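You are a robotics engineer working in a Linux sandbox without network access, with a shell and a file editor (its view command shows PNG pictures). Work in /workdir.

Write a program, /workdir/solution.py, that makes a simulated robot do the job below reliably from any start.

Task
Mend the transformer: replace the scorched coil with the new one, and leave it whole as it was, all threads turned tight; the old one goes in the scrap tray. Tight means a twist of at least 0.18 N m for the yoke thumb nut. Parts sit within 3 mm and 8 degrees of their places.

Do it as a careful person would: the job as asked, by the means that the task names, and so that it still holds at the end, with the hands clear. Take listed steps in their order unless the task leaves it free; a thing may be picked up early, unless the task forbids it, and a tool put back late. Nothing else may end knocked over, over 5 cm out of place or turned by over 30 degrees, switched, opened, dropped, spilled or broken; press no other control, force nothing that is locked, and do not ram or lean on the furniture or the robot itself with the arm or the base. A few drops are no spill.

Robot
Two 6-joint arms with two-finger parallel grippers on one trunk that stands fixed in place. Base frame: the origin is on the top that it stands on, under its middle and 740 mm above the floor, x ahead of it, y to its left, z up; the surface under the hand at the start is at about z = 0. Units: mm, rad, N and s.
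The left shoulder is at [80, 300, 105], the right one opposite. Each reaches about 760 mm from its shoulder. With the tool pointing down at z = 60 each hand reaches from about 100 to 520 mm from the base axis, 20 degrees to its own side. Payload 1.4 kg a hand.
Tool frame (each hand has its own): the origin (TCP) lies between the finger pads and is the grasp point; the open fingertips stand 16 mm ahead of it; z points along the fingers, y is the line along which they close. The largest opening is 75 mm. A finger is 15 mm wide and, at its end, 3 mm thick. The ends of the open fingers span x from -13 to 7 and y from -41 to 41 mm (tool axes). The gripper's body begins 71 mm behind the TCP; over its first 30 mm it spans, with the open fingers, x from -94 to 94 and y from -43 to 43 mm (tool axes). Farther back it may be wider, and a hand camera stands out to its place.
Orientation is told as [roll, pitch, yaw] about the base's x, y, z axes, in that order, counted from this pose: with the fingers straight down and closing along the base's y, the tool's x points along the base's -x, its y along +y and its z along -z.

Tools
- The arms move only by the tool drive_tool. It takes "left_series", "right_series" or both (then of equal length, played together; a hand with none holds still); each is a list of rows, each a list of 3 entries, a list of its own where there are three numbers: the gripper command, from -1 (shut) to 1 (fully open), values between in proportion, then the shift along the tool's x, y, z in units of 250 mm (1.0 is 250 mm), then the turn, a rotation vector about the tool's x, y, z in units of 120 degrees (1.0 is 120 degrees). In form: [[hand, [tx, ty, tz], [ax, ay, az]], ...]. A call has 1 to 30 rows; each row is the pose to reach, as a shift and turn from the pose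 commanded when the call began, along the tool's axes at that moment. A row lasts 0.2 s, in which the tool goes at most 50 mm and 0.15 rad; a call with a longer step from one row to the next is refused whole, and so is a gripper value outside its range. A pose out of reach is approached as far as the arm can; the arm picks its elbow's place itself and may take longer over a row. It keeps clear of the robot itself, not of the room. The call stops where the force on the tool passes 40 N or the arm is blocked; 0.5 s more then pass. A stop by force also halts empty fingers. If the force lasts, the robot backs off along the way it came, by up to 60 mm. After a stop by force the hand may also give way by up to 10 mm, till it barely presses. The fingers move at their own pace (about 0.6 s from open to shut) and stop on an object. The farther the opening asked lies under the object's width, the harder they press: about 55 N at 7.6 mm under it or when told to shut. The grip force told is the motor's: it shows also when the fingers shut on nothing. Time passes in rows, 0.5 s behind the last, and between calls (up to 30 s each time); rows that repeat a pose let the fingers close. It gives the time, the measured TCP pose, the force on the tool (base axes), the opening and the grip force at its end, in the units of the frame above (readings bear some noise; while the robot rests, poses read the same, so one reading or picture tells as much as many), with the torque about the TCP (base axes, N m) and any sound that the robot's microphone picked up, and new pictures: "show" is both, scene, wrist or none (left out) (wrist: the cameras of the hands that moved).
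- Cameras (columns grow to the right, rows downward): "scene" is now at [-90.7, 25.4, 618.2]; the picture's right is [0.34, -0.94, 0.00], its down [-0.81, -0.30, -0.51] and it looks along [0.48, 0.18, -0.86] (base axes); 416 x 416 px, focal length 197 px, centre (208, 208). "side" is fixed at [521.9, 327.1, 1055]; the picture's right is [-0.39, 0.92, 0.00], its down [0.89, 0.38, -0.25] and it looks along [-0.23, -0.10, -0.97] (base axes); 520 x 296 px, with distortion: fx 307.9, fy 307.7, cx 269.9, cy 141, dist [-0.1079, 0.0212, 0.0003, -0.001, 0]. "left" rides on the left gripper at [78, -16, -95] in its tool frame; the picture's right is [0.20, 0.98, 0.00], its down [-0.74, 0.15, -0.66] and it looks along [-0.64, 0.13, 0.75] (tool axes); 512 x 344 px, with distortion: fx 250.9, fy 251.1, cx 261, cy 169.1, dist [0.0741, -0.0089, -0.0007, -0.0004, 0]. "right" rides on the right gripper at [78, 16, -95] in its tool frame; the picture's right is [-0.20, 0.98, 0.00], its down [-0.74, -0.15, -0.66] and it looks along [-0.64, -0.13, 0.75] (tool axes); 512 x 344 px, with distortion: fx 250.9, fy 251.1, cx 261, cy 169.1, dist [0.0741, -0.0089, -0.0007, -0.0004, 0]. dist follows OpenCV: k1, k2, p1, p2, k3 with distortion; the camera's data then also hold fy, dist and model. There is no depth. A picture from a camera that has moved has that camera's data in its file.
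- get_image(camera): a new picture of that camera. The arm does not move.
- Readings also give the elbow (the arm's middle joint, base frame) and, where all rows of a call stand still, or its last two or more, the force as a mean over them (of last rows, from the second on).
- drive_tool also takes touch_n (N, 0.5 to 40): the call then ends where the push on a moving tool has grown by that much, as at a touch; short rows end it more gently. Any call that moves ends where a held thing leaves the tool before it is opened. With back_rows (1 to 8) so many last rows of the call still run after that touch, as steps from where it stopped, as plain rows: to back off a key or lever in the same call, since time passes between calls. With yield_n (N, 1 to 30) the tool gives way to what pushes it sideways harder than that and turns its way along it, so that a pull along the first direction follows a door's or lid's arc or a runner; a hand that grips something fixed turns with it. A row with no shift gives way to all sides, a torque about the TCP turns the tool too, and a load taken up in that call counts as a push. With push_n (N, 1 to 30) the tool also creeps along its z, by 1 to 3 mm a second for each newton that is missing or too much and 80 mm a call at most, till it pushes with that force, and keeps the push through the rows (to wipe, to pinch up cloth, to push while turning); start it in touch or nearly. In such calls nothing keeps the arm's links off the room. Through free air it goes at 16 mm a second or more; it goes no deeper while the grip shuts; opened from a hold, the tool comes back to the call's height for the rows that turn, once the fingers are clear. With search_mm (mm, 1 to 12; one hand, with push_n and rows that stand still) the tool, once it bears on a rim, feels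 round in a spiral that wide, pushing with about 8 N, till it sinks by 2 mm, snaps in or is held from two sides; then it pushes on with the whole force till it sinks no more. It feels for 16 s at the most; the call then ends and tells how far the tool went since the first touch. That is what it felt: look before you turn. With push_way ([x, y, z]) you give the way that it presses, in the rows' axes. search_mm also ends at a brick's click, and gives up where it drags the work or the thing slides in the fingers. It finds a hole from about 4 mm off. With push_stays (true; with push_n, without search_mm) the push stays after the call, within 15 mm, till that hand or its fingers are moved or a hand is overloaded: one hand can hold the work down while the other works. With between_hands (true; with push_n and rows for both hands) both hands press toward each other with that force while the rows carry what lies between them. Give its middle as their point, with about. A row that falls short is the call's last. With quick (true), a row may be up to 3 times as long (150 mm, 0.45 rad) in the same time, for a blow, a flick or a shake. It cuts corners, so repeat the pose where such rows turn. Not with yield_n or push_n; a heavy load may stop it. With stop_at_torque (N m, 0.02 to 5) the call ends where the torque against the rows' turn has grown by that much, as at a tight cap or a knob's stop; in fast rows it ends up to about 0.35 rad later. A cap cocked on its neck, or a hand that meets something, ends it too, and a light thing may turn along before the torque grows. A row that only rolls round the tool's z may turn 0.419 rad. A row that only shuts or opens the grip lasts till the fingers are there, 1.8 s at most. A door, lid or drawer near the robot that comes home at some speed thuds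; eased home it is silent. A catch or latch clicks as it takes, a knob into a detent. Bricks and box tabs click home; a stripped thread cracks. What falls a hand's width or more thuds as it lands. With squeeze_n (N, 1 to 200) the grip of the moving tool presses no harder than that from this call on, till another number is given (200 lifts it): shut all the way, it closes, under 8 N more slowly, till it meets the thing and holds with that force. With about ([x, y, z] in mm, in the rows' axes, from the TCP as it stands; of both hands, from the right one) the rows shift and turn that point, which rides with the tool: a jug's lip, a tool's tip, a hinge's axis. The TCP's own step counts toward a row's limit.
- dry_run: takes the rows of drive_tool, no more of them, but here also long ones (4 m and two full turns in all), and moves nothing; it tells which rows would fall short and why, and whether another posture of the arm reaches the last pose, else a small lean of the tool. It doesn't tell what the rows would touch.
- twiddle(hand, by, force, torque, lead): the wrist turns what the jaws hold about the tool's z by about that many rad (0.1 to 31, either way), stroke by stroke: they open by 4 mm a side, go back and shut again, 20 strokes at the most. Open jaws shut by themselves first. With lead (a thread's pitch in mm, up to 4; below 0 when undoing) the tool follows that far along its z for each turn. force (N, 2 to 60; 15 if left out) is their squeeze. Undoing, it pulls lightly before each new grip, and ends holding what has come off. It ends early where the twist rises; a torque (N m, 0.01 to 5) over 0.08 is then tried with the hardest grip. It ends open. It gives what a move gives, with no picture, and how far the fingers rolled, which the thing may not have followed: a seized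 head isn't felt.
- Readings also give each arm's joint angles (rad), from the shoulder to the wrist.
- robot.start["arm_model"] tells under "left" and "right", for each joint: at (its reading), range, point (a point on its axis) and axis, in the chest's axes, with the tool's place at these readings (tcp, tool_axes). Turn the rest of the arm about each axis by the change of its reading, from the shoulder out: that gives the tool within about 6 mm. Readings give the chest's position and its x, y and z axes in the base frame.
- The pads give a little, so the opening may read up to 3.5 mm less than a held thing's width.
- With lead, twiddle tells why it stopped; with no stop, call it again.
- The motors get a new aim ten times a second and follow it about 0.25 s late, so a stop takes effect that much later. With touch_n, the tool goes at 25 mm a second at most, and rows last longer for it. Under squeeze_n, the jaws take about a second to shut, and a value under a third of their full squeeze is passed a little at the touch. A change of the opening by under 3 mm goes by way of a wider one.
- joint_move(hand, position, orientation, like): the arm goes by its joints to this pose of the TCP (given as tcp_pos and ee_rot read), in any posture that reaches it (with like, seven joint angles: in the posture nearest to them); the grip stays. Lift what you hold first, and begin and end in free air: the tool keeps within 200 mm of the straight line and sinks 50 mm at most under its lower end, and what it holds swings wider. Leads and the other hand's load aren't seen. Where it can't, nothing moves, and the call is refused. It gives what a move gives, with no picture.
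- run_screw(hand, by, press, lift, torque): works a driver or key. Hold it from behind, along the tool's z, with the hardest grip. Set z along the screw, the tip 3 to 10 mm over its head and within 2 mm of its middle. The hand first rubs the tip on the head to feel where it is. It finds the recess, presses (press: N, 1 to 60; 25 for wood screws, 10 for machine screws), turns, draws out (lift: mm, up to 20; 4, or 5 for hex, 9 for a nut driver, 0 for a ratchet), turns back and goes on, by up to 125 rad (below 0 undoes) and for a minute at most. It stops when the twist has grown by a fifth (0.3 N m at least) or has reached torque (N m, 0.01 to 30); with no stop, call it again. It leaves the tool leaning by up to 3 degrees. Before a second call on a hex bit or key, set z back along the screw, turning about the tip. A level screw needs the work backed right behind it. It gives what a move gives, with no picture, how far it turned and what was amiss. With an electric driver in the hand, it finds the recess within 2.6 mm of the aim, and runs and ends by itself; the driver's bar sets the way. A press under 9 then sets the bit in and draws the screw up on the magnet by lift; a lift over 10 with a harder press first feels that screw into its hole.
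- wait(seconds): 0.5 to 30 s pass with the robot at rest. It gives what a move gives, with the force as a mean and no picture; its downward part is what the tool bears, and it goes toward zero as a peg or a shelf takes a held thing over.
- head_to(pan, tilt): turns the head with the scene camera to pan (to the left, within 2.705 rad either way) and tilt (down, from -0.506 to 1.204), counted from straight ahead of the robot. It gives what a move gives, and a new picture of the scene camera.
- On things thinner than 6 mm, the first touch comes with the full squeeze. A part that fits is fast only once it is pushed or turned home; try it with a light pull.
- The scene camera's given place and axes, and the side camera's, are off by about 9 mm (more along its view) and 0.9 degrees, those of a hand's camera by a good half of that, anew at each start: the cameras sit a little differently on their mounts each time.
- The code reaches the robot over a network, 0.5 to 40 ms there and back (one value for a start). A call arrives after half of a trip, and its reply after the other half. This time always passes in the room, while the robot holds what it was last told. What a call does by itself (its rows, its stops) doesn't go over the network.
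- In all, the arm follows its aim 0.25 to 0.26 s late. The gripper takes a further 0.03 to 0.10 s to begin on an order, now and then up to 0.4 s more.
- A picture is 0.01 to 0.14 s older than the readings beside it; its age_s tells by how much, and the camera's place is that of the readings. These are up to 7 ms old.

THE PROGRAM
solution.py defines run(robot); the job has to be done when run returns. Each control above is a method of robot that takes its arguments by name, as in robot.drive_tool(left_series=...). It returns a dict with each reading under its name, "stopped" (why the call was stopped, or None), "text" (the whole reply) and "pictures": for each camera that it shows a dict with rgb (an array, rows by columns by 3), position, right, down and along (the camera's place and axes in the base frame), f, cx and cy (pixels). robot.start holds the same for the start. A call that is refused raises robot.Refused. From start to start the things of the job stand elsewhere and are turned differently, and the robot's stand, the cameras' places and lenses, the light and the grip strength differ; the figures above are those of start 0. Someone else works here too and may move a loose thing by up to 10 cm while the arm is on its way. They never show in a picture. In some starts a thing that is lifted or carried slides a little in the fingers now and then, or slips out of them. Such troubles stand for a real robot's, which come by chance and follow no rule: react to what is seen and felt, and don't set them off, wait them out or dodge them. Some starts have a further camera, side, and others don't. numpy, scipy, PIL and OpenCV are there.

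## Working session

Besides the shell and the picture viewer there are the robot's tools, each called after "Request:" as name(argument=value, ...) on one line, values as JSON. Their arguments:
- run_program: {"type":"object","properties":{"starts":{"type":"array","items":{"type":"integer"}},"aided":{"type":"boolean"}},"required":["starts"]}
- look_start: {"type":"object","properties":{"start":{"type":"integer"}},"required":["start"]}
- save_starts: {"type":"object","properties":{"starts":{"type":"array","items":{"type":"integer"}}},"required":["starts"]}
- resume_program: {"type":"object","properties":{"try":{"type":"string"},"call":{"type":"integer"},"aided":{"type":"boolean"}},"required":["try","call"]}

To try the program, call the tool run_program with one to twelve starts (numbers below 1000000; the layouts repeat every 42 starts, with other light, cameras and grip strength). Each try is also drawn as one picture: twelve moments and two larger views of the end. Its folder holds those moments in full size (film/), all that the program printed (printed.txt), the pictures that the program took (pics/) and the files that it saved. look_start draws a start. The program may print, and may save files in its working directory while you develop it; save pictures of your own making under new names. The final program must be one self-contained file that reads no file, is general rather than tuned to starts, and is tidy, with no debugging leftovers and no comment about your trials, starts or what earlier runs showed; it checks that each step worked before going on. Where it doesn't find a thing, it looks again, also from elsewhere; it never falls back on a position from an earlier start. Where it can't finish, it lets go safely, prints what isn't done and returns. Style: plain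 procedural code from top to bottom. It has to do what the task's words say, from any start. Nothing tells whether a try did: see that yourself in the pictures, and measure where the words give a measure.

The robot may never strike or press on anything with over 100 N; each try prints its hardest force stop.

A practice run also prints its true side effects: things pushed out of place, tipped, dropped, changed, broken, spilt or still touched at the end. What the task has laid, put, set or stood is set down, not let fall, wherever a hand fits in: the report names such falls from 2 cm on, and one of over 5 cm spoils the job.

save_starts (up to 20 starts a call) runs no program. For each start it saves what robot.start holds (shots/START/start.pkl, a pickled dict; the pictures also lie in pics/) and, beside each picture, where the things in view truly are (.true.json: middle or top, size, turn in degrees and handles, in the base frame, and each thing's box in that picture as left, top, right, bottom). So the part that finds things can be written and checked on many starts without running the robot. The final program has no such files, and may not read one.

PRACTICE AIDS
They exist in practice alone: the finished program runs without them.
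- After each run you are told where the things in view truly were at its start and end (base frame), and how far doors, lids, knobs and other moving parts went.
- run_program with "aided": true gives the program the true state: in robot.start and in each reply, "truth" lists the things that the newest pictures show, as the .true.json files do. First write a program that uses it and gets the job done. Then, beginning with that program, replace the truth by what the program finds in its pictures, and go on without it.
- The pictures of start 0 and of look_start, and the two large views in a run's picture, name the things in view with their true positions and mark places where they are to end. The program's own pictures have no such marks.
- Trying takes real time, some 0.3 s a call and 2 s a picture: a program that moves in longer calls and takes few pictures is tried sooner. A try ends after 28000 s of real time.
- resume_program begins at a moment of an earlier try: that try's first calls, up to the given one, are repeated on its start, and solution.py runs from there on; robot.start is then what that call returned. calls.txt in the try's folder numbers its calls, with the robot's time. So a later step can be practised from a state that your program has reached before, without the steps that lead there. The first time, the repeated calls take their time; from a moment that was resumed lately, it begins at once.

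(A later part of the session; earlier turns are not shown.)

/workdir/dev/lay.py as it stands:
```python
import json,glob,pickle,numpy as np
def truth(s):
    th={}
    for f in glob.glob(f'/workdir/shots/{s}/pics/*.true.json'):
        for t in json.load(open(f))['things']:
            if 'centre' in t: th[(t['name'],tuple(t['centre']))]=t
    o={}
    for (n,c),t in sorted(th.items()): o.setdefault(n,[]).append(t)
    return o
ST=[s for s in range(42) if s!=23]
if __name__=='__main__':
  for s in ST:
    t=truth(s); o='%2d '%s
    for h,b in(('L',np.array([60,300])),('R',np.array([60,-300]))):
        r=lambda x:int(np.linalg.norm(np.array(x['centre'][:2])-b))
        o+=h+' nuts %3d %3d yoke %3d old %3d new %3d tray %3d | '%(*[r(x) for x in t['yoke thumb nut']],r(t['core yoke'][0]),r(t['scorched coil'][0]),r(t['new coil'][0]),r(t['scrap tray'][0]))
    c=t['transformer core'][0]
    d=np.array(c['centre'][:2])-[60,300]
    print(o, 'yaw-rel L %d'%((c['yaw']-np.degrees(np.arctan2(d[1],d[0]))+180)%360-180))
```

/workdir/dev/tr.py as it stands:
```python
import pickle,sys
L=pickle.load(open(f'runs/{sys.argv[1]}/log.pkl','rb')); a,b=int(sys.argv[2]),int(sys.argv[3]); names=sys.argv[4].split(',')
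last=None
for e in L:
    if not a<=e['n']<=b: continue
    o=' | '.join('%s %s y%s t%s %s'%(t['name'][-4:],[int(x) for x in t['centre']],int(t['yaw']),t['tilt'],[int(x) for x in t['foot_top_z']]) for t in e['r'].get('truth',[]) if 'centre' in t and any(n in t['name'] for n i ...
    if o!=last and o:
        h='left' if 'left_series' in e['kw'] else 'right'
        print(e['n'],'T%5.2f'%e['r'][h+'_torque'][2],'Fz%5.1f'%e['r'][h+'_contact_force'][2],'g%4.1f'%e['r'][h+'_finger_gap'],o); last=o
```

View /workdir/runs/044_start234/film.png

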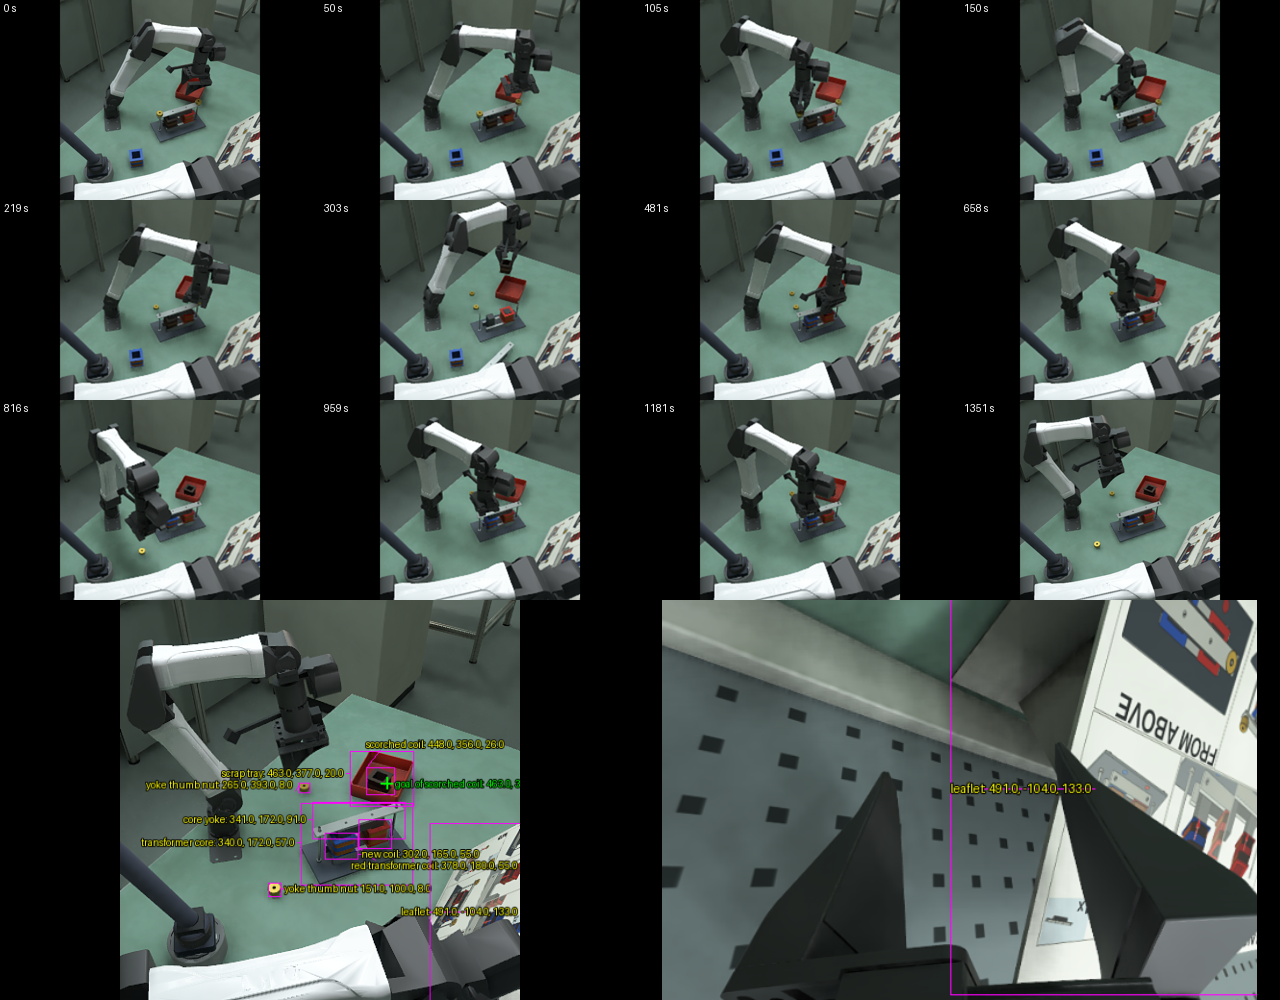

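```bash
cd /workdir; sed -n '1,/STEP bring (.first nut/p' runs/044_start234/log.txt | grep -v "^#" | cut -c1-200; awk '/STEP bring \(.old coil/,/STEP bring \(.new coil/' runs/044_start234/log.txt | grep -v "   spot\|   likely\|   fit\|CHECKPOINT" | sed -E "s/drive_tool left //; s/\{'show': '[a-z]+'\}//" | cut -c1-190 | head -80
```

```text
STEP survey ()
fingers [0.99 1.   0.93 0.91 0.95] [-0.4 -0.8 4.3 | 0.1 -0.0 -0.2]
   spot transformer (415.8 214.9 -24.3 | yaw 19.2 lean 3.0) 0.08 0.02
   spot transformer (421.7 201.1 -24.8 | yaw 14.1 lean 3.8) 0.55 0.0
   spot transformer (413.0 234.1 16.9 | yaw 99.0 lean 2.1) 0.12 0.0
   spot transformer (356.1 182.9 16.2 | yaw -166.0 lean 2.9) 0.94 0.0
   spot transformer (357.6 176.4 13.4 | yaw -166.3 lean 4.2) 0.88 0.7
   spot transformer (357.5 176.4 13.4 | yaw -166.3 lean 4.2) 0.86 0.69
   spot transformer (360.1 179.2 -15.9 | yaw 157.2 lean 4.1) 0.16 0.06
   spot transformer (355.2 175.2 12.1 | yaw 13.2 lean 3.1) 0.83 0.5
   spot transformer (357.4 169.9 13.6 | yaw -166.2 lean 4.2) 0.91 0.7
   spot transformer (357.5 169.9 13.6 | yaw -166.1 lean 4.2) 0.92 0.7
   spot transformer (357.3 169.8 13.7 | yaw -166.2 lean 4.2) 0.91 0.69
   spot transformer (360.0 170.1 13.0 | yaw 13.5 lean 3.4) 0.89 0.48
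   spot transformer (345.8 156.2 13.4 | yaw -166.0 lean 4.3) 0.98 0.77
   spot transformer (345.9 156.2 13.3 | yaw -166.1 lean 4.2) 0.98 0.77
   spot transformer (468.6 145.5 -1.3 | yaw -24.4 lean 1.5) 0.2 0.0
   spot transformer (345.9 156.0 13.3 | yaw 13.9 lean 4.3) 0.96 0.62
   spot transformer (569.1 -113.3 3.9 | yaw -78.8 lean 1.6) 0.28 0.05
   spot transformer (560.1 -151.6 -15.1 | yaw -54.0 lean 1.6) 0.18 0.03
   spot transformer (528.4 -112.6 -9.4 | yaw -123.4 lean 1.6) 0.4 0.07
   spot transformer (562.2 -119.8 -0.4 | yaw 105.1 lean 0.7) 0.22 0.04
pick out transformer left [0.   0.7  0.7  0.77 0.07] (345.9 156.2 13.3 | yaw -166.1 lean 4.2)
   spot transformer (327.5 168.1 -0.9 | yaw -166.1 lean 0.3) 0.92 0.64
   spot transformer (327.5 168.1 -1.0 | yaw -166.1 lean 0.3) 0.91 0.64
   spot transformer (376.8 180.7 -1.3 | yaw 13.7 lean 1.0) 0.41 0.13
   spot transformer (327.0 168.1 -0.6 | yaw 13.8 lean 0.2) 0.81 0.4
   spot transformer (327.5 168.1 -0.9 | yaw -166.1 lean 0.3) 0.92 0.65
pick out transformer left [0.65] (327.5 168.1 -0.9 | yaw -166.1 lean 0.3)
  watch transformer 0.92 (325.6 168.8 -0.3 | yaw -166.2 lean 0.2) [  0.08   7.06   5.24  57.47 -10.21  -2.31]
  watch transformer 0.95 (325.1 169.8 1.2 | yaw -166.5 lean 0.4) [  0.07   6.73   5.17  58.76 -10.74  -3.76]
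  watch transformer 0.92 (326.1 169.6 -0.8 | yaw -167.3 lean 0.3) [ -0.03   6.63   7.11  58.33  -9.62 -22.82]
   spot tray (452.6 374.3 -1.7 | yaw 50.2 lean 0.4) 0.22 0.19
   spot tray (421.7 381.9 5.5 | yaw -32.3 lean 1.1) 0.95 0.89
   spot tray (452.2 370.3 -2.9 | yaw 109.3 lean 0.5) 0.34 0.28
   spot tray (448.4 383.2 0.4 | yaw 56.3 lean 0.1) 0.99 0.88
   spot tray (448.3 383.1 0.5 | yaw 56.3 lean 0.1) 0.99 0.88
   spot tray (448.3 383.3 0.5 | yaw 56.2 lean 0.1) 0.99 0.88
   spot tray (448.8 383.5 0.4 | yaw 55.5 lean 0.3) 0.99 0.0
   spot tray (449.0 383.6 0.2 | yaw 55.7 lean 0.2) 0.99 0.0
   spot tray (447.5 412.7 -14.8 | yaw 29.0 lean 2.0) 0.35 0.0
   spot tray (435.6 383.4 8.7 | yaw 56.8 lean 1.2) 0.98 0.0
   spot tray (419.9 379.1 5.2 | yaw 147.3 lean 1.0) 0.98 0.0
   spot tray (421.4 356.3 -7.6 | yaw -9.7 lean 1.3) 0.14 0.0
   spot tray (514.5 -105.4 -38.4 | yaw 48.5 lean 3.5) 0.47 0.07
   spot tray (529.8 -94.5 -38.6 | yaw 56.7 lean 3.7) 0.43 0.06
   spot tray (569.1 -48.3 -31.7 | yaw 139.6 lean 3.1) 0.39 0.0
   spot tray (443.4 379.6 0.5 | yaw 56.1 lean 0.2) 0.9 0.77
   spot tray (443.4 379.6 0.4 | yaw 56.0 lean 0.3) 0.9 0.77
   spot tray (395.5 368.6 31.5 | yaw 148.7 lean 4.1) 0.74 0.52
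   spot tray (443.6 378.7 1.1 | yaw 56.2 lean 0.5) 0.96 0.85
   spot tray (444.3 379.4 0.5 | yaw 56.4 lean 0.4) 0.97 0.86
   spot tray (443.5 378.8 1.1 | yaw 56.2 lean 0.5) 0.97 0.86
   spot tray (476.2 -89.5 -6.7 | yaw 138.5 lean 0.9) 0.47 0.09
   spot tray (470.7 -85.8 -17.2 | yaw 49.2 lean 2.2) 0.43 0.08
   spot tray (471.7 -83.7 -15.9 | yaw 48.7 lean 2.0) 0.45 0.09
pick out tray left [0.89 0.88 0.   0.   0.   0.77 0.86 0.09] (421.7 381.9 5.5 | yaw -32.3 lean 1.1)
   spot new coil (252.3 191.1 -4.1 | yaw 36.2 lean 1.0) 0.1 0.02
   spot new coil (261.1 182.2 -0.9 | yaw 60.2 lean 1.0) 0.24 0.0
   spot new coil (249.9 187.7 -4.1 | yaw 13.3 lean 1.2) 0.48 0.0
   spot new coil (254.7 177.6 0.1 | yaw 38.9 lean 1.1) 0.29 0.08
   spot new coil (264.7 183.6 2.2 | yaw 78.9 lean 0.9) 0.16 0.05
   spot new coil (255.0 183.6 0.1 | yaw 58.1 lean 0.8) 0.21 0.06
   spot new coil (141.2 44.6 12.0 | yaw 20.1 lean 2.1) 0.04 0.0
   spot new coil (125.7 39.7 13.9 | yaw -1.7 lean 2.5) 0.93 0.0
   spot new coil (118.2 50.7 9.1 | yaw 54.9 lean 1.9) 0.38 0.0
   spot new coil (127.3 27.1 1.1 | yaw 87.5 lean 0.1) 0.84 0.75
   spot new coil (127.1 27.5 1.3 | yaw -0.5 lean 0.4) 0.84 0.76
   spot new coil (127.1 27.3 1.2 | yaw -1.0 lean 0.2) 0.85 0.78
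   spot new coil (124.9 27.2 2.6 | yaw 88.8 lean 0.1) 0.88 0.79
   spot new coil (124.8 27.3 2.6 | yaw -1.2 lean 0.1) 0.88 0.79
   spot new coil (125.0 27.3 2.6 | yaw -0.9 lean 0.2) 0.88 0.79
   spot new coil (254.2 182.2 -0.8 | yaw 19.4 lean 1.0) 0.3 0.0
   spot new coil (248.1 193.4 -0.6 | yaw 80.3 lean 0.9) 0.17 0.0
   spot new coil (245.8 193.3 -0.8 | yaw 57.1 lean 1.0) 0.16 0.0
   spot new coil (125.3 22.0 -3.5 | yaw 1.2 lean 0.4) 0.8 0.68
   spot new coil (127.6 19.6 -2.6 | yaw 39.3 lean 0.3) 0.21 0.15
   spot new coil (126.2 23.7 -2.3 | yaw -0.6 lean 0.5) 0.81 0.67
pick out new coil left [0.02 0.08 0.   0.78 0.79 0.   0.   0.68] (124.9 27.2 2.6 | yaw 88.8 lean 0.1)
CHECKPOINT 20 next step 1
STEP bring ('first nut', 'bench')
STEP bring ('old coil', 'tray')
grasp old coil tray 0.55 yaw 3.14 tilt 0.0
#127 14  t 286.6 p [299.7, 156.1, 154.1] [-0.039, -0.061, 0.241] F [2.1, -1.7, 1.0] T [-0.01, 0.04, 0.05] gap 71.6 0.2 []
#128 1  t 287.3 p [299.7, 156.1, 154.1] [-0.039, -0.061, 0.241] F [2.5, -1.5, 1.4] T [0.04, 0.01, 0.01] gap 71.6 0.1 []
  watch transformer 0.98 (323.9 171.9 0.0 | yaw -168.3 lean 0.2) [ -0.77   1.87  12.66  60.47  -9.22 -37.8 ]
#129 7  t 289.7 p [302.7, 155.8, 103.9] [-0.042, -0.065, 0.241] F [-0.6, 0.0, -0.1] T [0.03, 0.0, 0.04] gap 71.6 0.1 []
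#130 1  t 290.4 p [302.7, 155.8, 103.8] [-0.042, -0.065, 0.241] F [0.3, -0.8, 1.7] T [0.03, -0.01, 0.07] gap 71.6 0.1 []
  watch transformer 0.98 (322.8 172.0 -0.3 | yaw -168.3 lean 0.3) [ -0.42   1.99  12.59  60.4   -9.4  -38.1 ]
#131 5  t 292.4 p [302.4, 156.3, 70.6] [-0.047, -0.062, 0.246] F [-0.4, -0.1, 1.1] T [0.03, 0.02, -0.02] gap 71.6 0.0 []
#132 1  t 293.1 p [302.3, 156.3, 70.6] [-0.047, -0.062, 0.246] F [-0.2, 0.4, 0.4] T [0.05, 0.08, 0.01] gap 71.6 0.1 []
  watch transformer 0.95 (322.3 171.6 -0.0 | yaw -168.3 lean 0.2) [ -0.09   2.27  11.8   60.43  -9.27 -38.39]
#133 3  t 294.6 p [301.7, 155.0, 70.5] [-0.042, -0.065, 0.241] F [-2.6, 1.9, -1.0] T [-0.03, 0.03, -0.03] gap 71.6 0.1 []
#134 1  t 296.1 p [302.0, 155.4, 70.6] [-0.042, -0.065, 0.243] F [-1.2, 0.8, 1.1] T [-0.06, -0.11, -0.02] gap 49.6 58.1 []
#135 13  t 299.2 p [303.1, 156.5, 123.3] [-0.035, -0.058, 0.244] F [0.0, 0.3, -4.5] T [0.0, -0.07, 0.03] gap 49.6 58.2 []
#136 13  t 302.6 p [427.7, 389.5, 175.3] [-0.108, -0.127, 1.058] F [-5.3, -1.0, -4.7] T [0.04, -0.01, -0.02] gap 49.6 58.8 []
#137 1  t 303.3 p [427.7, 389.5, 175.4] [-0.108, -0.127, 1.058] F [-4.6, -1.5, -4.9] T [0.07, -0.04, 0.01] gap 49.6 58.4 []
  watch tray 0.43 (438.1 392.1 11.7 | yaw -34.0 lean 1.7) [  0.     2.52  11.13  60.39  -9.09 -38.53]
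SETBACK the tray isn't where it was
#138 1  t 304.5 p [428.3, 389.9, 174.4] [-0.107, -0.129, 1.056] F [2.5, 0.3, -0.5] T [0.0, 0.02, 0.01] gap 49.6 58.3 []
#139 11  t 307.4 p [390.5, 372.7, 177.0] [0.002, -0.123, 0.266] F [3.2, 1.0, 1.2] T [-0.03, -0.01, 0.02] gap 74.8 0.0 []
#140 1  t 308.1 p [390.5, 372.7, 177.0] [0.002, -0.123, 0.266] F [3.0, 0.8, 1.9] T [-0.02, 0.0, 0.07] gap 74.8 0.1 []
#141 13  t 311.5 p [426.6, 335.6, 183.0] [-0.124, -0.061, 1.323] F [-1.1, 0.2, -0.6] T [-0.02, -0.03, -0.06] gap 74.8 0.0 []
#142 1  t 312.2 p [426.6, 335.5, 183.0] [-0.124, -0.061, 1.323] F [-1.7, 0.4, -1.5] T [0.04, -0.02, 0.01] gap 74.8 0.2 []
#143 23  t 317.6 p [409.7, 430.3, 177.9] [0.113, -0.019, -1.045] F [-2.1, -1.2, -2.0] T [0.01, -0.03, -0.01] gap 74.8 0.1 []
#144 1  t 318.3 p [409.7, 430.3, 177.9] [0.113, -0.019, -1.044] F [-2.6, -0.9, -1.8] T [0.03, 0.0, 0.02] gap 74.8 0.1 []
pick out tray left [0.71 0.71 0.65] (450.0 376.0 1.1 | yaw 54.9 lean 1.3)
STEP bring ('old coil', 'tray')
#145 9  t 324.2 p [457.6, 377.3, 185.5] [0.145, 0.031, -1.618] F [-2.0, 0.7, -2.0] T [-0.01, -0.07, 0.03] gap 74.8 0.2 []
#146 1  t 325.0 p [457.6, 377.3, 185.5] [0.145, 0.031, -1.618] F [-3.4, 0.1, -0.6] T [0.02, -0.07, 0.04] gap 74.8 0.1 []
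  watch tray 0.83 (448.6 379.7 5.4 | yaw 54.8 lean 1.0) [  0.     2.52  11.13  60.39  -9.09 -38.53]
  load 0.07 slid [-0.1 0.0 0.0 | 0.0 -0.4 0.0]
     on thing [-3.3 0.6 137.9 | -4.1 -1.0 30.1]
#147 7  t 327.4 p [453.1, 380.8, 110.6] [0.064, 0.019, -1.623] F [2.8, -0.5, 0.8] T [0.04, 0.08, 0.02] gap 74.8 0.0 []
#148 5  t 328.9 p [453.6, 380.3, 72.2] [0.068, 0.021, -1.623] F [-0.5, 0.0, 2.0] T [0.03, 0.03, 0.0] gap 74.8 0.1 []
#149 7  t 330.8 p [452.5, 381.3, 47.0] [0.065, 0.023, -1.621] F [3.1, -0.1, 0.9] T [0.03, 0.05, -0.04] gap 74.8 0.2 []
#150 3  t 331.9 p [452.7, 380.7, 42.7] [0.066, 0.023, -1.623] F [-1.1, 0.2, 1.1] T [0.03, 0.05, -0.05] gap 74.8 0.4 []
#151 3  t 333.1 p [452.5, 381.2, 40.8] [0.066, 0.023, -1.623] F [-0.2, -0.5, 0.7] T [0.02, 0.07, -0.01] gap 74.8 0.3 []
#152 3  t 334.2 p [453.0, 381.0, 37.7] [0.066, 0.023, -1.623] F [0.1, -0.2, 1.8] T [0.03, 0.08, 0.02] gap 74.8 0.1 []
#153 3  t 335.4 p [452.8, 381.1, 33.1] [0.063, 0.021, -1.623] F [0.2, 0.8, 1.7] T [0.02, 0.03, -0.01] gap 74.8 0.5 []
#154 3  t 336.5 p [453.0, 380.9, 30.5] [0.063, 0.021, -1.623] F [-1.6, 0.2, 0.9] T [0.03, 0.04, 0.0] gap 74.8 0.5 []
set down old coil (436.5 378.0 -10.6 | yaw 84.7 lean 0.5) -20.0
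#155 1  t 337.2 p [452.8, 381.0, 31.0] [0.063, 0.022, -1.623] F [-2.3, -0.9, -0.7] T [0.01, -0.02, 0.0] gap 74.8 0.0 []
#156 1  t 338.1 p [452.2, 380.8, 30.9] [0.061, 0.023, -1.623] F [-3.0, -0.6, -0.1] T [0.01, -0.03, -0.01] gap 69.8 12.3 []
#157 5  t 339.6 p [449.7, 380.2, 56.0] [0.035, 0.016, -1.623] F [0.9, 0.0, -3.8] T [0.08, -0.06, 0.01] gap 69.8 12.7 []
#158 1  t 340.4 p [449.8, 380.2, 56.0] [0.035, 0.016, -1.623] F [-0.4, 0.4, -3.5] T [0.11, -0.03, 0.03] gap 69.8 12.3 []
  watch old coil 0.12 (439.8 372.1 -7.5 | yaw 85.1 lean 0.2) [  0.     2.52  11.13  60.39  -9.09 -38.53]
SETBACK the old coil isn't where it was
#159 1  t 341.5 p [448.9, 380.4, 54.7] [0.03, 0.014, -1.623] F [-4.2, -1.3, -1.9] T [0.06, -0.05, 0.02] gap 69.8 12.9 []
#160 1  t 342.2 p [449.1, 380.2, 54.9] [0.032, 0.013, -1.623] F [-0.7, -0.1, 0.1] T [0.03, 0.0, 0.01] gap 74.8 0.1 []
#161 8  t 344.3 p [452.8, 380.3, 114.3] [0.032, 0.013, -1.623] F [-2.6, 0.1, -1.3] T [0.01, -0.01, 0.03] gap 74.8 0.0 []
STEP bring ('old coil', 'tray')
#162 21  t 349.2 p [406.7, 363.7, 166.0] [-0.017, -0.119, 0.391] F [0.8, -0.4, -1.1] T [0.02, -0.01, 0.01] gap 74.8 0.2 []
#163 1  t 349.9 p [406.7, 363.7, 166.0] [-0.017, -0.119, 0.391] F [0.5, 0.1, -0.8] T [0.05, 0.0, -0.03] gap 74.8 0.1 []
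#164 13  t 353.3 p [449.6, 332.3, 171.7] [-0.133, -0.042, 1.473] F [1.3, -0.5, 1.1] T [0.02, 0.06, -0.06] gap 74.8 0.0 []
#165 1  t 354.0 p [449.6, 332.3, 171.7] [-0.133, -0.042, 1.473] F [0.4, 0.4, 1.7] T [0.02, 0.04, -0.07] gap 74.8 0.0 []
#166 23  t 359.4 p [418.0, 423.1, 166.3] [0.101, -0.029, -0.923] F [2.0, -0.2, 1.7] T [0.0, 0.06, 0.06] gap 74.8 0.0 []
#167 1  t 360.1 p [418.0, 423.1, 166.3] [0.101, -0.029, -0.923] F [1.3, -0.4, 0.6] T [-0.01, 0.03, 0.04] gap 74.8 0.1 []
unravel far old coil 0.46 (434.1 356.8 2.3 | yaw 136.2 lean 0.4)
#168 14  t 370.8 p [403.6, 350.0, 164.5] [0.002, -0.122, 0.204] F [3.3, 1.7, 2.0] T [-0.03, 0.02, 0.02] gap 74.8 0.0 []
#169 1  t 371.6 p [403.6, 350.0, 164.5] [0.002, -0.122, 0.204] F [2.9, 1.1, 2.0] T [0.01, 0.02, -0.04] gap 74.8 0.0 []
#170 15  t 375.3 p [452.8, 311.5, 171.3] [-0.129, -0.014, 1.62] F [0.4, 0.3, 0.3] T [-0.02, 0.01, -0.05] gap 74.8 0.0 []
#171 1  t 376.0 p [452.8, 311.5, 171.3] [-0.129, -0.014, 1.62] F [-0.4, 0.4, 0.9] T [0.01, -0.04, -0.01] gap 74.8 0.0 []
#172 24  t 381.6 p [416.6, 400.5, 166.6] [0.107, -0.042, -0.892] F [-0.2, -0.8, -1.1] T [-0.01, -0.03, 0.0] gap 74.8 0.1 []
#173 1  t 382.4 p [416.6, 400.5, 166.7] [0.107, -0.042, -0.892] F [1.4, -0.2, -0.2] T [0.03, -0.02, 0.03] gap 74.8 0.1 []
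unravel near old coil 0.47 (434.3 356.1 2.1 | yaw -44.1 lean 0.6)
STEP bring ('new coil', 'transformer')
```

```bash
cd /workdir; awk '/STEP screw_on \(.first/,/SETBACK the first/' runs/044_start234/log.txt | grep -v "   spot\|   likely\|   fit\|CHECKPOINT" | sed -E "s/drive_tool left //; s/\{'show': '[a-z]+'\}//" | cut -c1-190 | grep -v "^#[0-9]* 1  t" | head -75
```

```text
STEP screw_on ('first nut',)
grasp first nut transformer 0.14 yaw 2.62 tilt 0.0
#228 10  t 499.3 p [266.5, 299.3, 154.8] [-0.042, -0.056, 0.913] F [1.7, 0.6, 1.1] T [0.03, 0.0, -0.04] gap 47.6 0.1 []
  watch first nut 0.8 (252.2 297.1 -5.0 | yaw -100.6 lean 0.3) [ -0.52   3.3   11.43  59.4   -7.71 -38.23]
#230 13  t 503.4 p [272.4, 299.5, 38.0] [-0.049, -0.059, 0.897] F [0.1, -1.3, 0.9] T [-0.02, 0.01, 0.02] gap 47.6 0.1 []
  watch first nut 0.99 (249.4 296.2 -2.7 | yaw -100.6 lean 0.2) [ -0.52   3.3   11.43  59.4   -7.71 -38.23]
#232 3  t 505.5 p [269.3, 298.2, 18.5] [-0.049, -0.059, 0.905] F [-0.3, -0.1, 0.8] T [-0.02, 0.01, 0.0] gap 47.6 0.0 []
  watch first nut 0.97 (248.4 295.1 -1.1 | yaw -100.6 lean 0.0) [ -0.52   3.3   11.43  59.4   -7.71 -38.23]
#234 3  t 507.6 p [268.2, 297.3, 19.9] [-0.046, -0.058, 0.901] F [-0.6, 0.0, -1.4] T [-0.02, 0.01, 0.0] gap 47.6 0.0 []
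#236 7  t 510.5 p [267.9, 298.4, 44.1] [-0.049, -0.061, 0.904] F [0.6, -0.5, -2.4] T [0.0, 0.02, 0.04] gap 24.4 58.3 []
#237 25  t 516.4 p [250.2, 140.5, 159.4] [0.037, -0.068, -1.335] F [-1.3, 2.2, -1.9] T [-0.02, -0.03, 0.06] gap 24.4 58.5 []
  watch transformer 0.85 (323.6 171.0 3.2 | yaw -168.6 lean 1.1) [ -0.52   3.3   11.43  59.4   -7.71 -38.23]
  load 0.94 slid [-0.1 0.2 -0.6 | -0.0 -0.6 -0.0]
     on thing [87.6 4.6 134.5 | 0.1 0.1 -59.9]
#239 3  t 518.9 p [249.5, 145.2, 150.9] [0.032, -0.058, -1.331] F [1.4, -1.9, 1.0] T [-0.01, 0.0, -0.01] gap 24.4 57.7 []
  watch transformer 0.85 (324.2 172.8 3.6 | yaw -168.2 lean 1.2) [ -0.45   3.74  11.5   59.46  -7.88 -37.79]
  load 0.94 slid [0.1 0.1 -0.7 | -0.0 -0.9 0.0]
     on thing [88.4 0.7 125.9 | -0.1 -0.5 -60.1]
#241 3  t 521.3 p [248.4, 146.2, 145.2] [0.035, -0.058, -1.327] F [1.1, -1.5, 0.7] T [0.04, 0.05, -0.01] gap 24.4 58.2 []
  watch transformer 0.84 (323.8 172.1 3.6 | yaw -168.3 lean 1.4) [  0.19   4.69  10.82  59.4   -8.31 -38.24]
  load 0.94 slid [0.0 0.1 -0.7 | -0.0 -0.9 -0.0]
     on thing [89.0 -0.5 120.0 | -0.3 -0.5 -59.8]
#243 6  t 524.5 p [249.3, 145.7, 134.7] [0.038, -0.066, -1.328] F [0.5, -1.2, 2.4] T [0.03, -0.01, 0.05] gap 24.4 58.4 []
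  watch transformer 0.84 (323.7 172.0 3.5 | yaw -168.3 lean 1.6) [  0.61   5.27  10.77  59.31  -8.5  -38.75]
  load 0.89 slid [0.1 0.1 -0.7 | -0.0 -0.9 -0.0]
     on thing [88.1 0.3 109.2 | -0.2 0.0 -59.9]
#245 3  t 526.9 p [249.4, 145.8, 134.5] [0.04, -0.07, -1.328] F [2.5, -2.5, 5.6] T [0.03, 0.05, 0.01] gap 24.4 58.4 []
  watch transformer 0.85 (323.8 171.7 3.2 | yaw -168.4 lean 1.7) [  1.01   5.73  10.87  59.15  -8.54 -39.16]
  load 0.95 slid [0.1 0.1 -0.7 | -0.0 -1.0 -0.0]
     on thing [88.1 0.4 109.0 | -0.1 0.2 -59.9]
#247 11  t 530.9 p [250.7, 145.9, 138.0] [0.086, 0.021, -2.527] F [1.2, -2.0, 3.3] T [0.02, 0.06, 0.02] gap 24.4 57.8 []
  caught? [[0.0, 16.0], [114.0, 130.0]]
#248 3  t 532.0 p [250.7, 146.5, 145.3] [0.086, 0.024, -2.524] F [-0.5, 0.0, -2.3] T [0.01, -0.05, -0.03] gap 24.4 57.7 []
  pull 7.3
#249 3  t 533.2 p [250.8, 147.1, 148.6] [0.084, 0.024, -2.522] F [-1.4, 1.0, -1.8] T [-0.01, -0.02, 0.03] gap 24.4 58.0 []
#250 13  t 536.3 p [249.2, 147.0, 152.7] [0.04, -0.072, -1.328] F [-2.6, 1.8, -2.7] T [0.01, 0.0, -0.08] gap 24.4 57.9 []
  watch transformer 0.82 (323.7 172.2 3.3 | yaw -168.4 lean 1.5) [  1.41   6.21  10.88  59.18  -8.45 -39.41]
  load 0.94 slid [0.1 0.1 -0.7 | -0.0 -0.9 0.0]
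     on thing [88.4 -0.0 127.0 | 0.1 0.4 -60.0]
#252 3  t 538.8 p [248.7, 147.4, 145.9] [0.037, -0.068, -1.333] F [0.3, 0.4, 0.4] T [-0.02, 0.02, 0.02] gap 24.4 57.9 []
  watch transformer 0.8 (323.7 171.1 3.3 | yaw -168.6 lean 1.5) [  1.92   6.67  10.82  59.04  -8.38 -39.72]
  load 0.97 slid [0.1 0.1 -0.7 | -0.0 -0.9 -0.0]
     on thing [88.4 -1.1 120.2 | -0.1 -0.1 -60.0]
#254 6  t 541.9 p [249.1, 146.0, 134.5] [0.038, -0.071, -1.334] F [0.4, 0.0, 3.1] T [-0.01, 0.01, -0.01] gap 24.4 58.0 []
  watch transformer 0.84 (322.9 170.5 2.9 | yaw -168.7 lean 1.6) [  2.07   7.09  11.1   59.04  -8.19 -39.85]
  load 0.92 slid [0.1 0.1 -0.6 | -0.0 -1.0 -0.0]
     on thing [87.5 -0.3 109.0 | 0.0 0.1 -60.1]
FEEL 0
#256 29  t 549.6 p [249.8, 144.2, 134.8] [0.039, -0.082, -1.332] F [2.3, -0.7, 1.8] T [-0.02, 0.05, -0.03] gap 24.4 58.5 []
  watch transformer 0.84 (323.1 170.6 3.0 | yaw -168.8 lean 1.6) [  2.02   7.43  11.44  59.    -7.69 -40.04]
  load 0.92 slid [0.0 0.1 -0.6 | -0.0 -1.0 -0.0]
     on thing [87.3 1.8 108.8 | 0.5 0.5 -59.9]
#258 3  t 552.0 p [249.6, 144.1, 134.5] [0.044, -0.08, -1.336] F [2.0, -1.3, 6.8] T [0.0, 0.12, -0.01] gap 24.4 58.0 []
  watch transformer 0.82 (322.8 170.8 2.4 | yaw -168.7 lean 1.6) [  1.98   7.78  11.83  58.93  -7.27 -40.16]
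  load 0.89 slid [0.0 0.1 -0.6 | -0.0 -1.0 -0.0]
     on thing [87.2 1.8 108.8 | 0.2 0.7 -60.1]
#260 11  t 556.1 p [250.8, 143.7, 138.2] [0.091, 0.005, -2.536] F [0.7, -1.7, 3.3] T [0.02, 0.04, 0.06] gap 24.4 58.3 []
  caught? [[0.0, 16.0], [114.0, 131.0]]
#261 4  t 557.4 p [251.2, 144.4, 146.4] [0.089, 0.007, -2.536] F [-1.0, 1.7, -2.0] T [0.0, -0.05, -0.01] gap 24.4 57.8 []
  pull 8.2
#262 3  t 558.5 p [251.1, 145.0, 151.1] [0.089, 0.007, -2.536] F [-1.1, 1.2, -1.7] T [0.02, -0.07, 0.01] gap 24.4 58.1 []
#263 14  t 561.9 p [248.5, 145.6, 153.3] [0.035, -0.072, -1.337] F [-1.7, 1.5, -1.9] T [-0.01, -0.04, 0.03] gap 24.4 58.5 []
  watch transformer 0.85 (323.6 172.6 2.7 | yaw -168.5 lean 1.3) [  2.01   8.08  11.99  58.87  -6.71 -40.3 ]
  load 0.94 slid [0.1 0.1 -0.7 | -0.0 -1.0 0.0]
     on thing [89.3 1.1 127.5 | 0.4 0.2 -60.5]
#265 3  t 564.3 p [249.6, 147.4, 145.3] [0.035, -0.065, -1.325] F [1.0, -1.5, 1.2] T [0.0, 0.04, -0.09] gap 24.4 57.6 []
  watch transformer 0.81 (323.9 172.0 2.5 | yaw -168.6 lean 1.3) [  2.6    8.38  12.05  58.64  -6.56 -40.46]
  load 0.97 slid [0.1 0.1 -0.7 | -0.0 -1.0 0.0]
     on thing [87.8 -1.0 119.8 | -0.1 -0.2 -59.6]
#267 6  t 567.4 p [249.8, 145.2, 134.6] [0.037, -0.068, -1.332] F [1.5, -1.5, 2.1] T [-0.05, 0.08, 0.01] gap 24.4 58.4 []
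  watch transformer 0.82 (323.0 170.8 2.5 | yaw -168.9 lean 1.4) [  3.04   8.73  12.16  58.64  -6.34 -40.59]
  load 0.89 slid [0.1 0.1 -0.7 | -0.0 -1.0 -0.0]
     on thing [87.0 0.5 109.0 | -0.0 0.0 -59.8]
FEEL 0
#269 29  t 575.2 p [250.3, 145.5, 134.8] [0.037, -0.073, -1.33] F [-1.5, 2.6, -1.4] T [-0.03, 0.04, -0.01] gap 24.4 57.9 []
```

```bash
cd /workdir; ls runs/044_start234/o_24*; python3 dev/tr.py 044_start234 240 262 "thumb nut,transformer core,core yoke" | cut -c1-250
```

```text
runs/044_start234/o_240_watch.jpg
runs/044_start234/o_242_watch.jpg
runs/044_start234/o_244_watch.jpg
runs/044_start234/o_246_watch.jpg
240 T 0.01 Fz  0.8 g24.4 core [340, 172, 57] y-168 t0 [0, 114] | yoke [341, 172, 91] y-168 t0 [79, 103] |  nut [265, 393, 8] y-91 t0 [0, 16] |  nut [254, 157, 138] y-161 t1 [130, 147]
241 T-0.01 Fz  0.7 g24.4 core [340, 172, 57] y-168 t0 [0, 114] | yoke [341, 172, 91] y-168 t0 [79, 103] |  nut [265, 393, 8] y-91 t0 [0, 16] |  nut [253, 158, 133] y-161 t1 [125, 141]
243 T 0.05 Fz  2.4 g24.4 core [340, 172, 57] y-168 t0 [0, 114] | yoke [341, 172, 91] y-168 t0 [79, 103] |  nut [265, 393, 8] y-91 t0 [0, 16] |  nut [254, 158, 122] y-161 t1 [114, 130]
247 T 0.02 Fz  3.3 g24.4 core [340, 172, 57] y-168 t0 [0, 114] | yoke [341, 172, 91] y-168 t0 [79, 103] |  nut [265, 393, 8] y-91 t0 [0, 16] |  nut [257, 158, 122] y131 t0 [114, 130]
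248 T-0.03 Fz -2.3 g24.4 core [340, 172, 57] y-168 t0 [0, 114] | yoke [341, 172, 91] y-168 t0 [79, 103] |  nut [265, 393, 8] y-91 t0 [0, 16] |  nut [257, 158, 129] y131 t0 [121, 137]
249 T 0.03 Fz -1.8 g24.4 core [340, 172, 57] y-168 t0 [0, 114] | yoke [341, 172, 91] y-168 t0 [79, 103] |  nut [265, 393, 8] y-91 t0 [0, 16] |  nut [256, 159, 132] y131 t0 [124, 140]
250 T-0.08 Fz -2.7 g24.4 core [340, 172, 57] y-168 t0 [0, 114] | yoke [341, 172, 91] y-168 t0 [79, 103] |  nut [265, 393, 8] y-91 t0 [0, 16] |  nut [254, 159, 140] y-161 t1 [132, 149]
252 T 0.02 Fz  0.4 g24.4 core [340, 172, 57] y-168 t0 [0, 114] | yoke [341, 172, 91] y-168 t0 [79, 103] |  nut [265, 393, 8] y-91 t0 [0, 16] |  nut [253, 160, 133] y-161 t1 [125, 142]
254 T-0.01 Fz  3.1 g24.4 core [340, 172, 57] y-168 t0 [0, 114] | yoke [341, 172, 91] y-168 t0 [79, 103] |  nut [265, 393, 8] y-91 t0 [0, 16] |  nut [254, 159, 122] y-161 t1 [114, 130]
256 T-0.03 Fz  1.8 g24.4 core [340, 172, 57] y-168 t0 [0, 114] | yoke [341, 172, 91] y-168 t0 [79, 103] |  nut [265, 393, 8] y-91 t0 [0, 16] |  nut [255, 157, 122] y-160 t2 [114, 131]
258 T-0.01 Fz  6.8 g24.4 core [340, 172, 57] y-168 t0 [0, 114] | yoke [341, 172, 91] y-168 t0 [79, 103] |  nut [265, 393, 8] y-91 t0 [0, 16] |  nut [255, 157, 122] y-161 t1 [114, 130]
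260 T 0.06 Fz  3.3 g24.4 core [340, 172, 57] y-168 t0 [0, 114] | yoke [341, 172, 91] y-168 t0 [79, 103] |  nut [265, 393, 8] y-91 t0 [0, 16] |  nut [257, 155, 122] y130 t1 [114, 131]
261 T-0.01 Fz -2.0 g24.4 core [340, 172, 57] y-168 t0 [0, 114] | yoke [341, 172, 91] y-168 t0 [79, 103] |  nut [265, 393, 8] y-91 t0 [0, 16] |  nut [256, 155, 130] y130 t1 [122, 139]
262 T 0.01 Fz -1.7 g24.4 core [340, 172, 57] y-168 t0 [0, 114] | yoke [341, 172, 91] y-168 t0 [79, 103] |  nut [265, 393, 8] y-91 t0 [0, 16] |  nut [256, 156, 135] y130 t1 [127, 143]
```

View /workdir/runs/044_start234/o_244_watch.jpg

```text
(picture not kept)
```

```bash
cd /workdir; cat dev/off.py; cat dev/rec.py 2>/dev/null | head -30; cat dev/replay.py; ls runs/044_start234/cp_*; ls dev
```

```text
import pickle,sys,time,glob,os,types
sys.path.insert(0,'/workdir/dev')
for f in sorted(glob.glob('/workdir/src/[a-h]_*.py')): exec(compile(open(f).read(),f,'exec'))
np.set_printoptions(precision=2,suppress=True,linewidth=200)
import lay
ST=lay.ST
def start_of(s): return pickle.load(open(f'/workdir/shots/{s}/start.pkl','rb'))
def arms_of(st):
    r=types.SimpleNamespace(start=st); return make_arms(r)
def tp(t): return flat(*t['centre'][:2],t['foot_top_z'][0],np.radians(t['yaw']))
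def show(m): return '(%.1f %.1f %.1f | yaw %.1f lean %.1f)' % (*m[:3, 3], np.degrees(yaw_of(m)), np.degrees(lean_of(m)))
def six(v): return '[%.1f %.1f %.1f | %.1f %.1f %.1f]' % (*v[:3], *np.degrees(v[3:]))
def log(*a): pass
def overlay(*a): pass
def draw(view,items,k=1,gam=0.7):
    im=cv2.resize((255*(view['rgb'][:,:,::-1]/255.)**gam).astype(np.uint8),None,fx=k,fy=k,interpolation=cv2.INTER_CUBIC)
    back=inv(view['camera'])
    for (body,place),col in zip(items,[(0,255,255),(255,0,255),(255,255,0),(0,255,0)]*3):
        others=view.get('fingers',[])+[(b,back@p) for b,p in items if p is not place]
        uv=(project(view,carry(back@place,outline(view,body,back@place,others)[0]))+.5)*k-.5
        for u in uv: cv2.circle(im,(int(round(u[0]*4)),int(round(u[1]*4))),3,col,-1,cv2.LINE_AA,2)
    return im
def grid(ims,cols,out='/workdir/dev/m.png'):
    H=max(i.shape[0] for i in ims);W=max(i.shape[1] for i in ims)
    ims=[cv2.copyMakeBorder(i,0,H-i.shape[0],0,W-i.shape[1],0) for i in ims]
    while len(ims)%cols: ims.append(ims[0]*0)
    cv2.imwrite(out,np.vstack([np.hstack(ims[i:i+cols]) for i in range(0,len(ims),cols)]))
exec(open('/workdir/dev/off.py').read())
def load_rec(run): return pickle.load(open(f'/tmp/rp_{run}.pkl','rb'))
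def scene(r):
    v=dict(r['view']); w=make_view(dict(rgb=v['rgb'],position=(0,0,0),right=(1,0,0),down=(0,1,0),along=(0,0,1),f=1,cx=0,cy=0)); v['paint'],v['rgb']=w['paint'],w['rgb']
    v['fingers']=[(fingers(round(v['gap']),1.5),inv(r['mount']))]
    th=make_things(); r['name']='transformer' if r['rises'].get(r['name']) is not None else r['name']
    for n in th:
        th[n]['place']=r['places'][n]
        th[n]['rise']=r['rises'][n]; th[n]['play']=r['plays'][n]
    held=[(th[r['load'][0]]['body'],v['hand']@r['load'][1])] if r['load'] else []
    return v,th,held
"""replay RUN: feeds the logged replies to that run's program; records every watch -> /tmp/rp_RUN.pkl"""
import sys,pickle,os,time,types
run=sys.argv[1]; L=pickle.load(open(f'/workdir/runs/{run}/log.pkl','rb'))
s=int(run.split('start')[1]); st=pickle.load(open(f'/workdir/shots/{s}/start.pkl','rb'))
os.makedirs('/tmp/rp',exist_ok=True); os.chdir('/tmp/rp')
G={'__name__':'sol'}; exec(compile(open(f'/workdir/runs/{run}/solution.py').read(),'sol','exec'),G)
class End(BaseException): pass
class R:
    start=st; Refused=KeyError; i=0
    def __getattr__(s,name):
        def call(**kw):
            if R.i>=len(L): raise End
            R.i+=1; return L[R.i-1]['r']
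        return call
REC=[]; G['overlay']=lambda *a,**k:None; G['save']=lambda *a:None
w0=G['watch']
def watch(things,arm,thing,doubt=1.0):
    t=time.process_time(); v=w0(things,arm,thing,doubt); ld=arm['load']
    REC.append(dict(n=L[R.i-1]['n'],view={k:(x.astype('uint8') if k=='rgb' else x) for k,x in v.items() if k not in('paint','fingers')},mount=arm['mount'],name=thing['name'],
        rises={n:t_.get('rise') for n,t_ in things.items()},places={n:t_['place'] for n,t_ in things.items()},plays={n:t_['play'] for n,t_ in things.items()},load=ld and (ld['thing']['name'],ld['in_hand'],ld['seized']),truth=L[R.i-1]['r'].get('truth'),cpu=time.process_time()-t))
    return v
G['watch']=watch
t=time.process_time()
try: G['main'](G['Spy'](R()))
except End: pass
print('cpu',time.process_time()-t,'watch cpu',sum(r['cpu'] for r in REC),len(REC))
pickle.dump(REC,open(f'/tmp/rp_{run}.pkl','wb'))
runs/044_start234/cp_108.pkl
runs/044_start234/cp_126.pkl
runs/044_start234/cp_173.pkl
runs/044_start234/cp_20.pkl
runs/044_start234/cp_201.pkl
runs/044_start234/cp_227.pkl
runs/044_start234/cp_64.pkl
G.pkl
ba.py
clean.py
e1.py
e2.py
e3.py
e4.py
e40.py
e41.py
e42.py
e5.py
ed.py
fall.py
feelstat.py
finstat.py
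flip.py
grid.py
hs.py
kin.py
lay.py
m.png
mont.py
mv.py
names.py
off.py
pg.py
plan_view.py
q1.py
q2.py
q3.py
q3a.txt
q3b.txt
q4.py
rec.py
replay.py
replay2.py
seatstat.py
st.py
summ.py
t1.py
t10.py
t11.py
t2.py
t3.py
t4.py
t5.py
t6.py
t6_new.txt
t6_old.txt
t7.py
t8.py
t9.py
t_dots.py
t_dots2.py
t_dots3.py
tf.py
tg.py
tr.py
v0.py
vis.py
wrap.py
x0.py
x1.py
x10.py
x11.py
x12.py
x13.py
x14.py
x2.py
x20.py
x21.py
x22.py
x3.py
x4.py
x5.py
x6.py
x7.py
x8.py
x9.py
xlib.py
z.py
```

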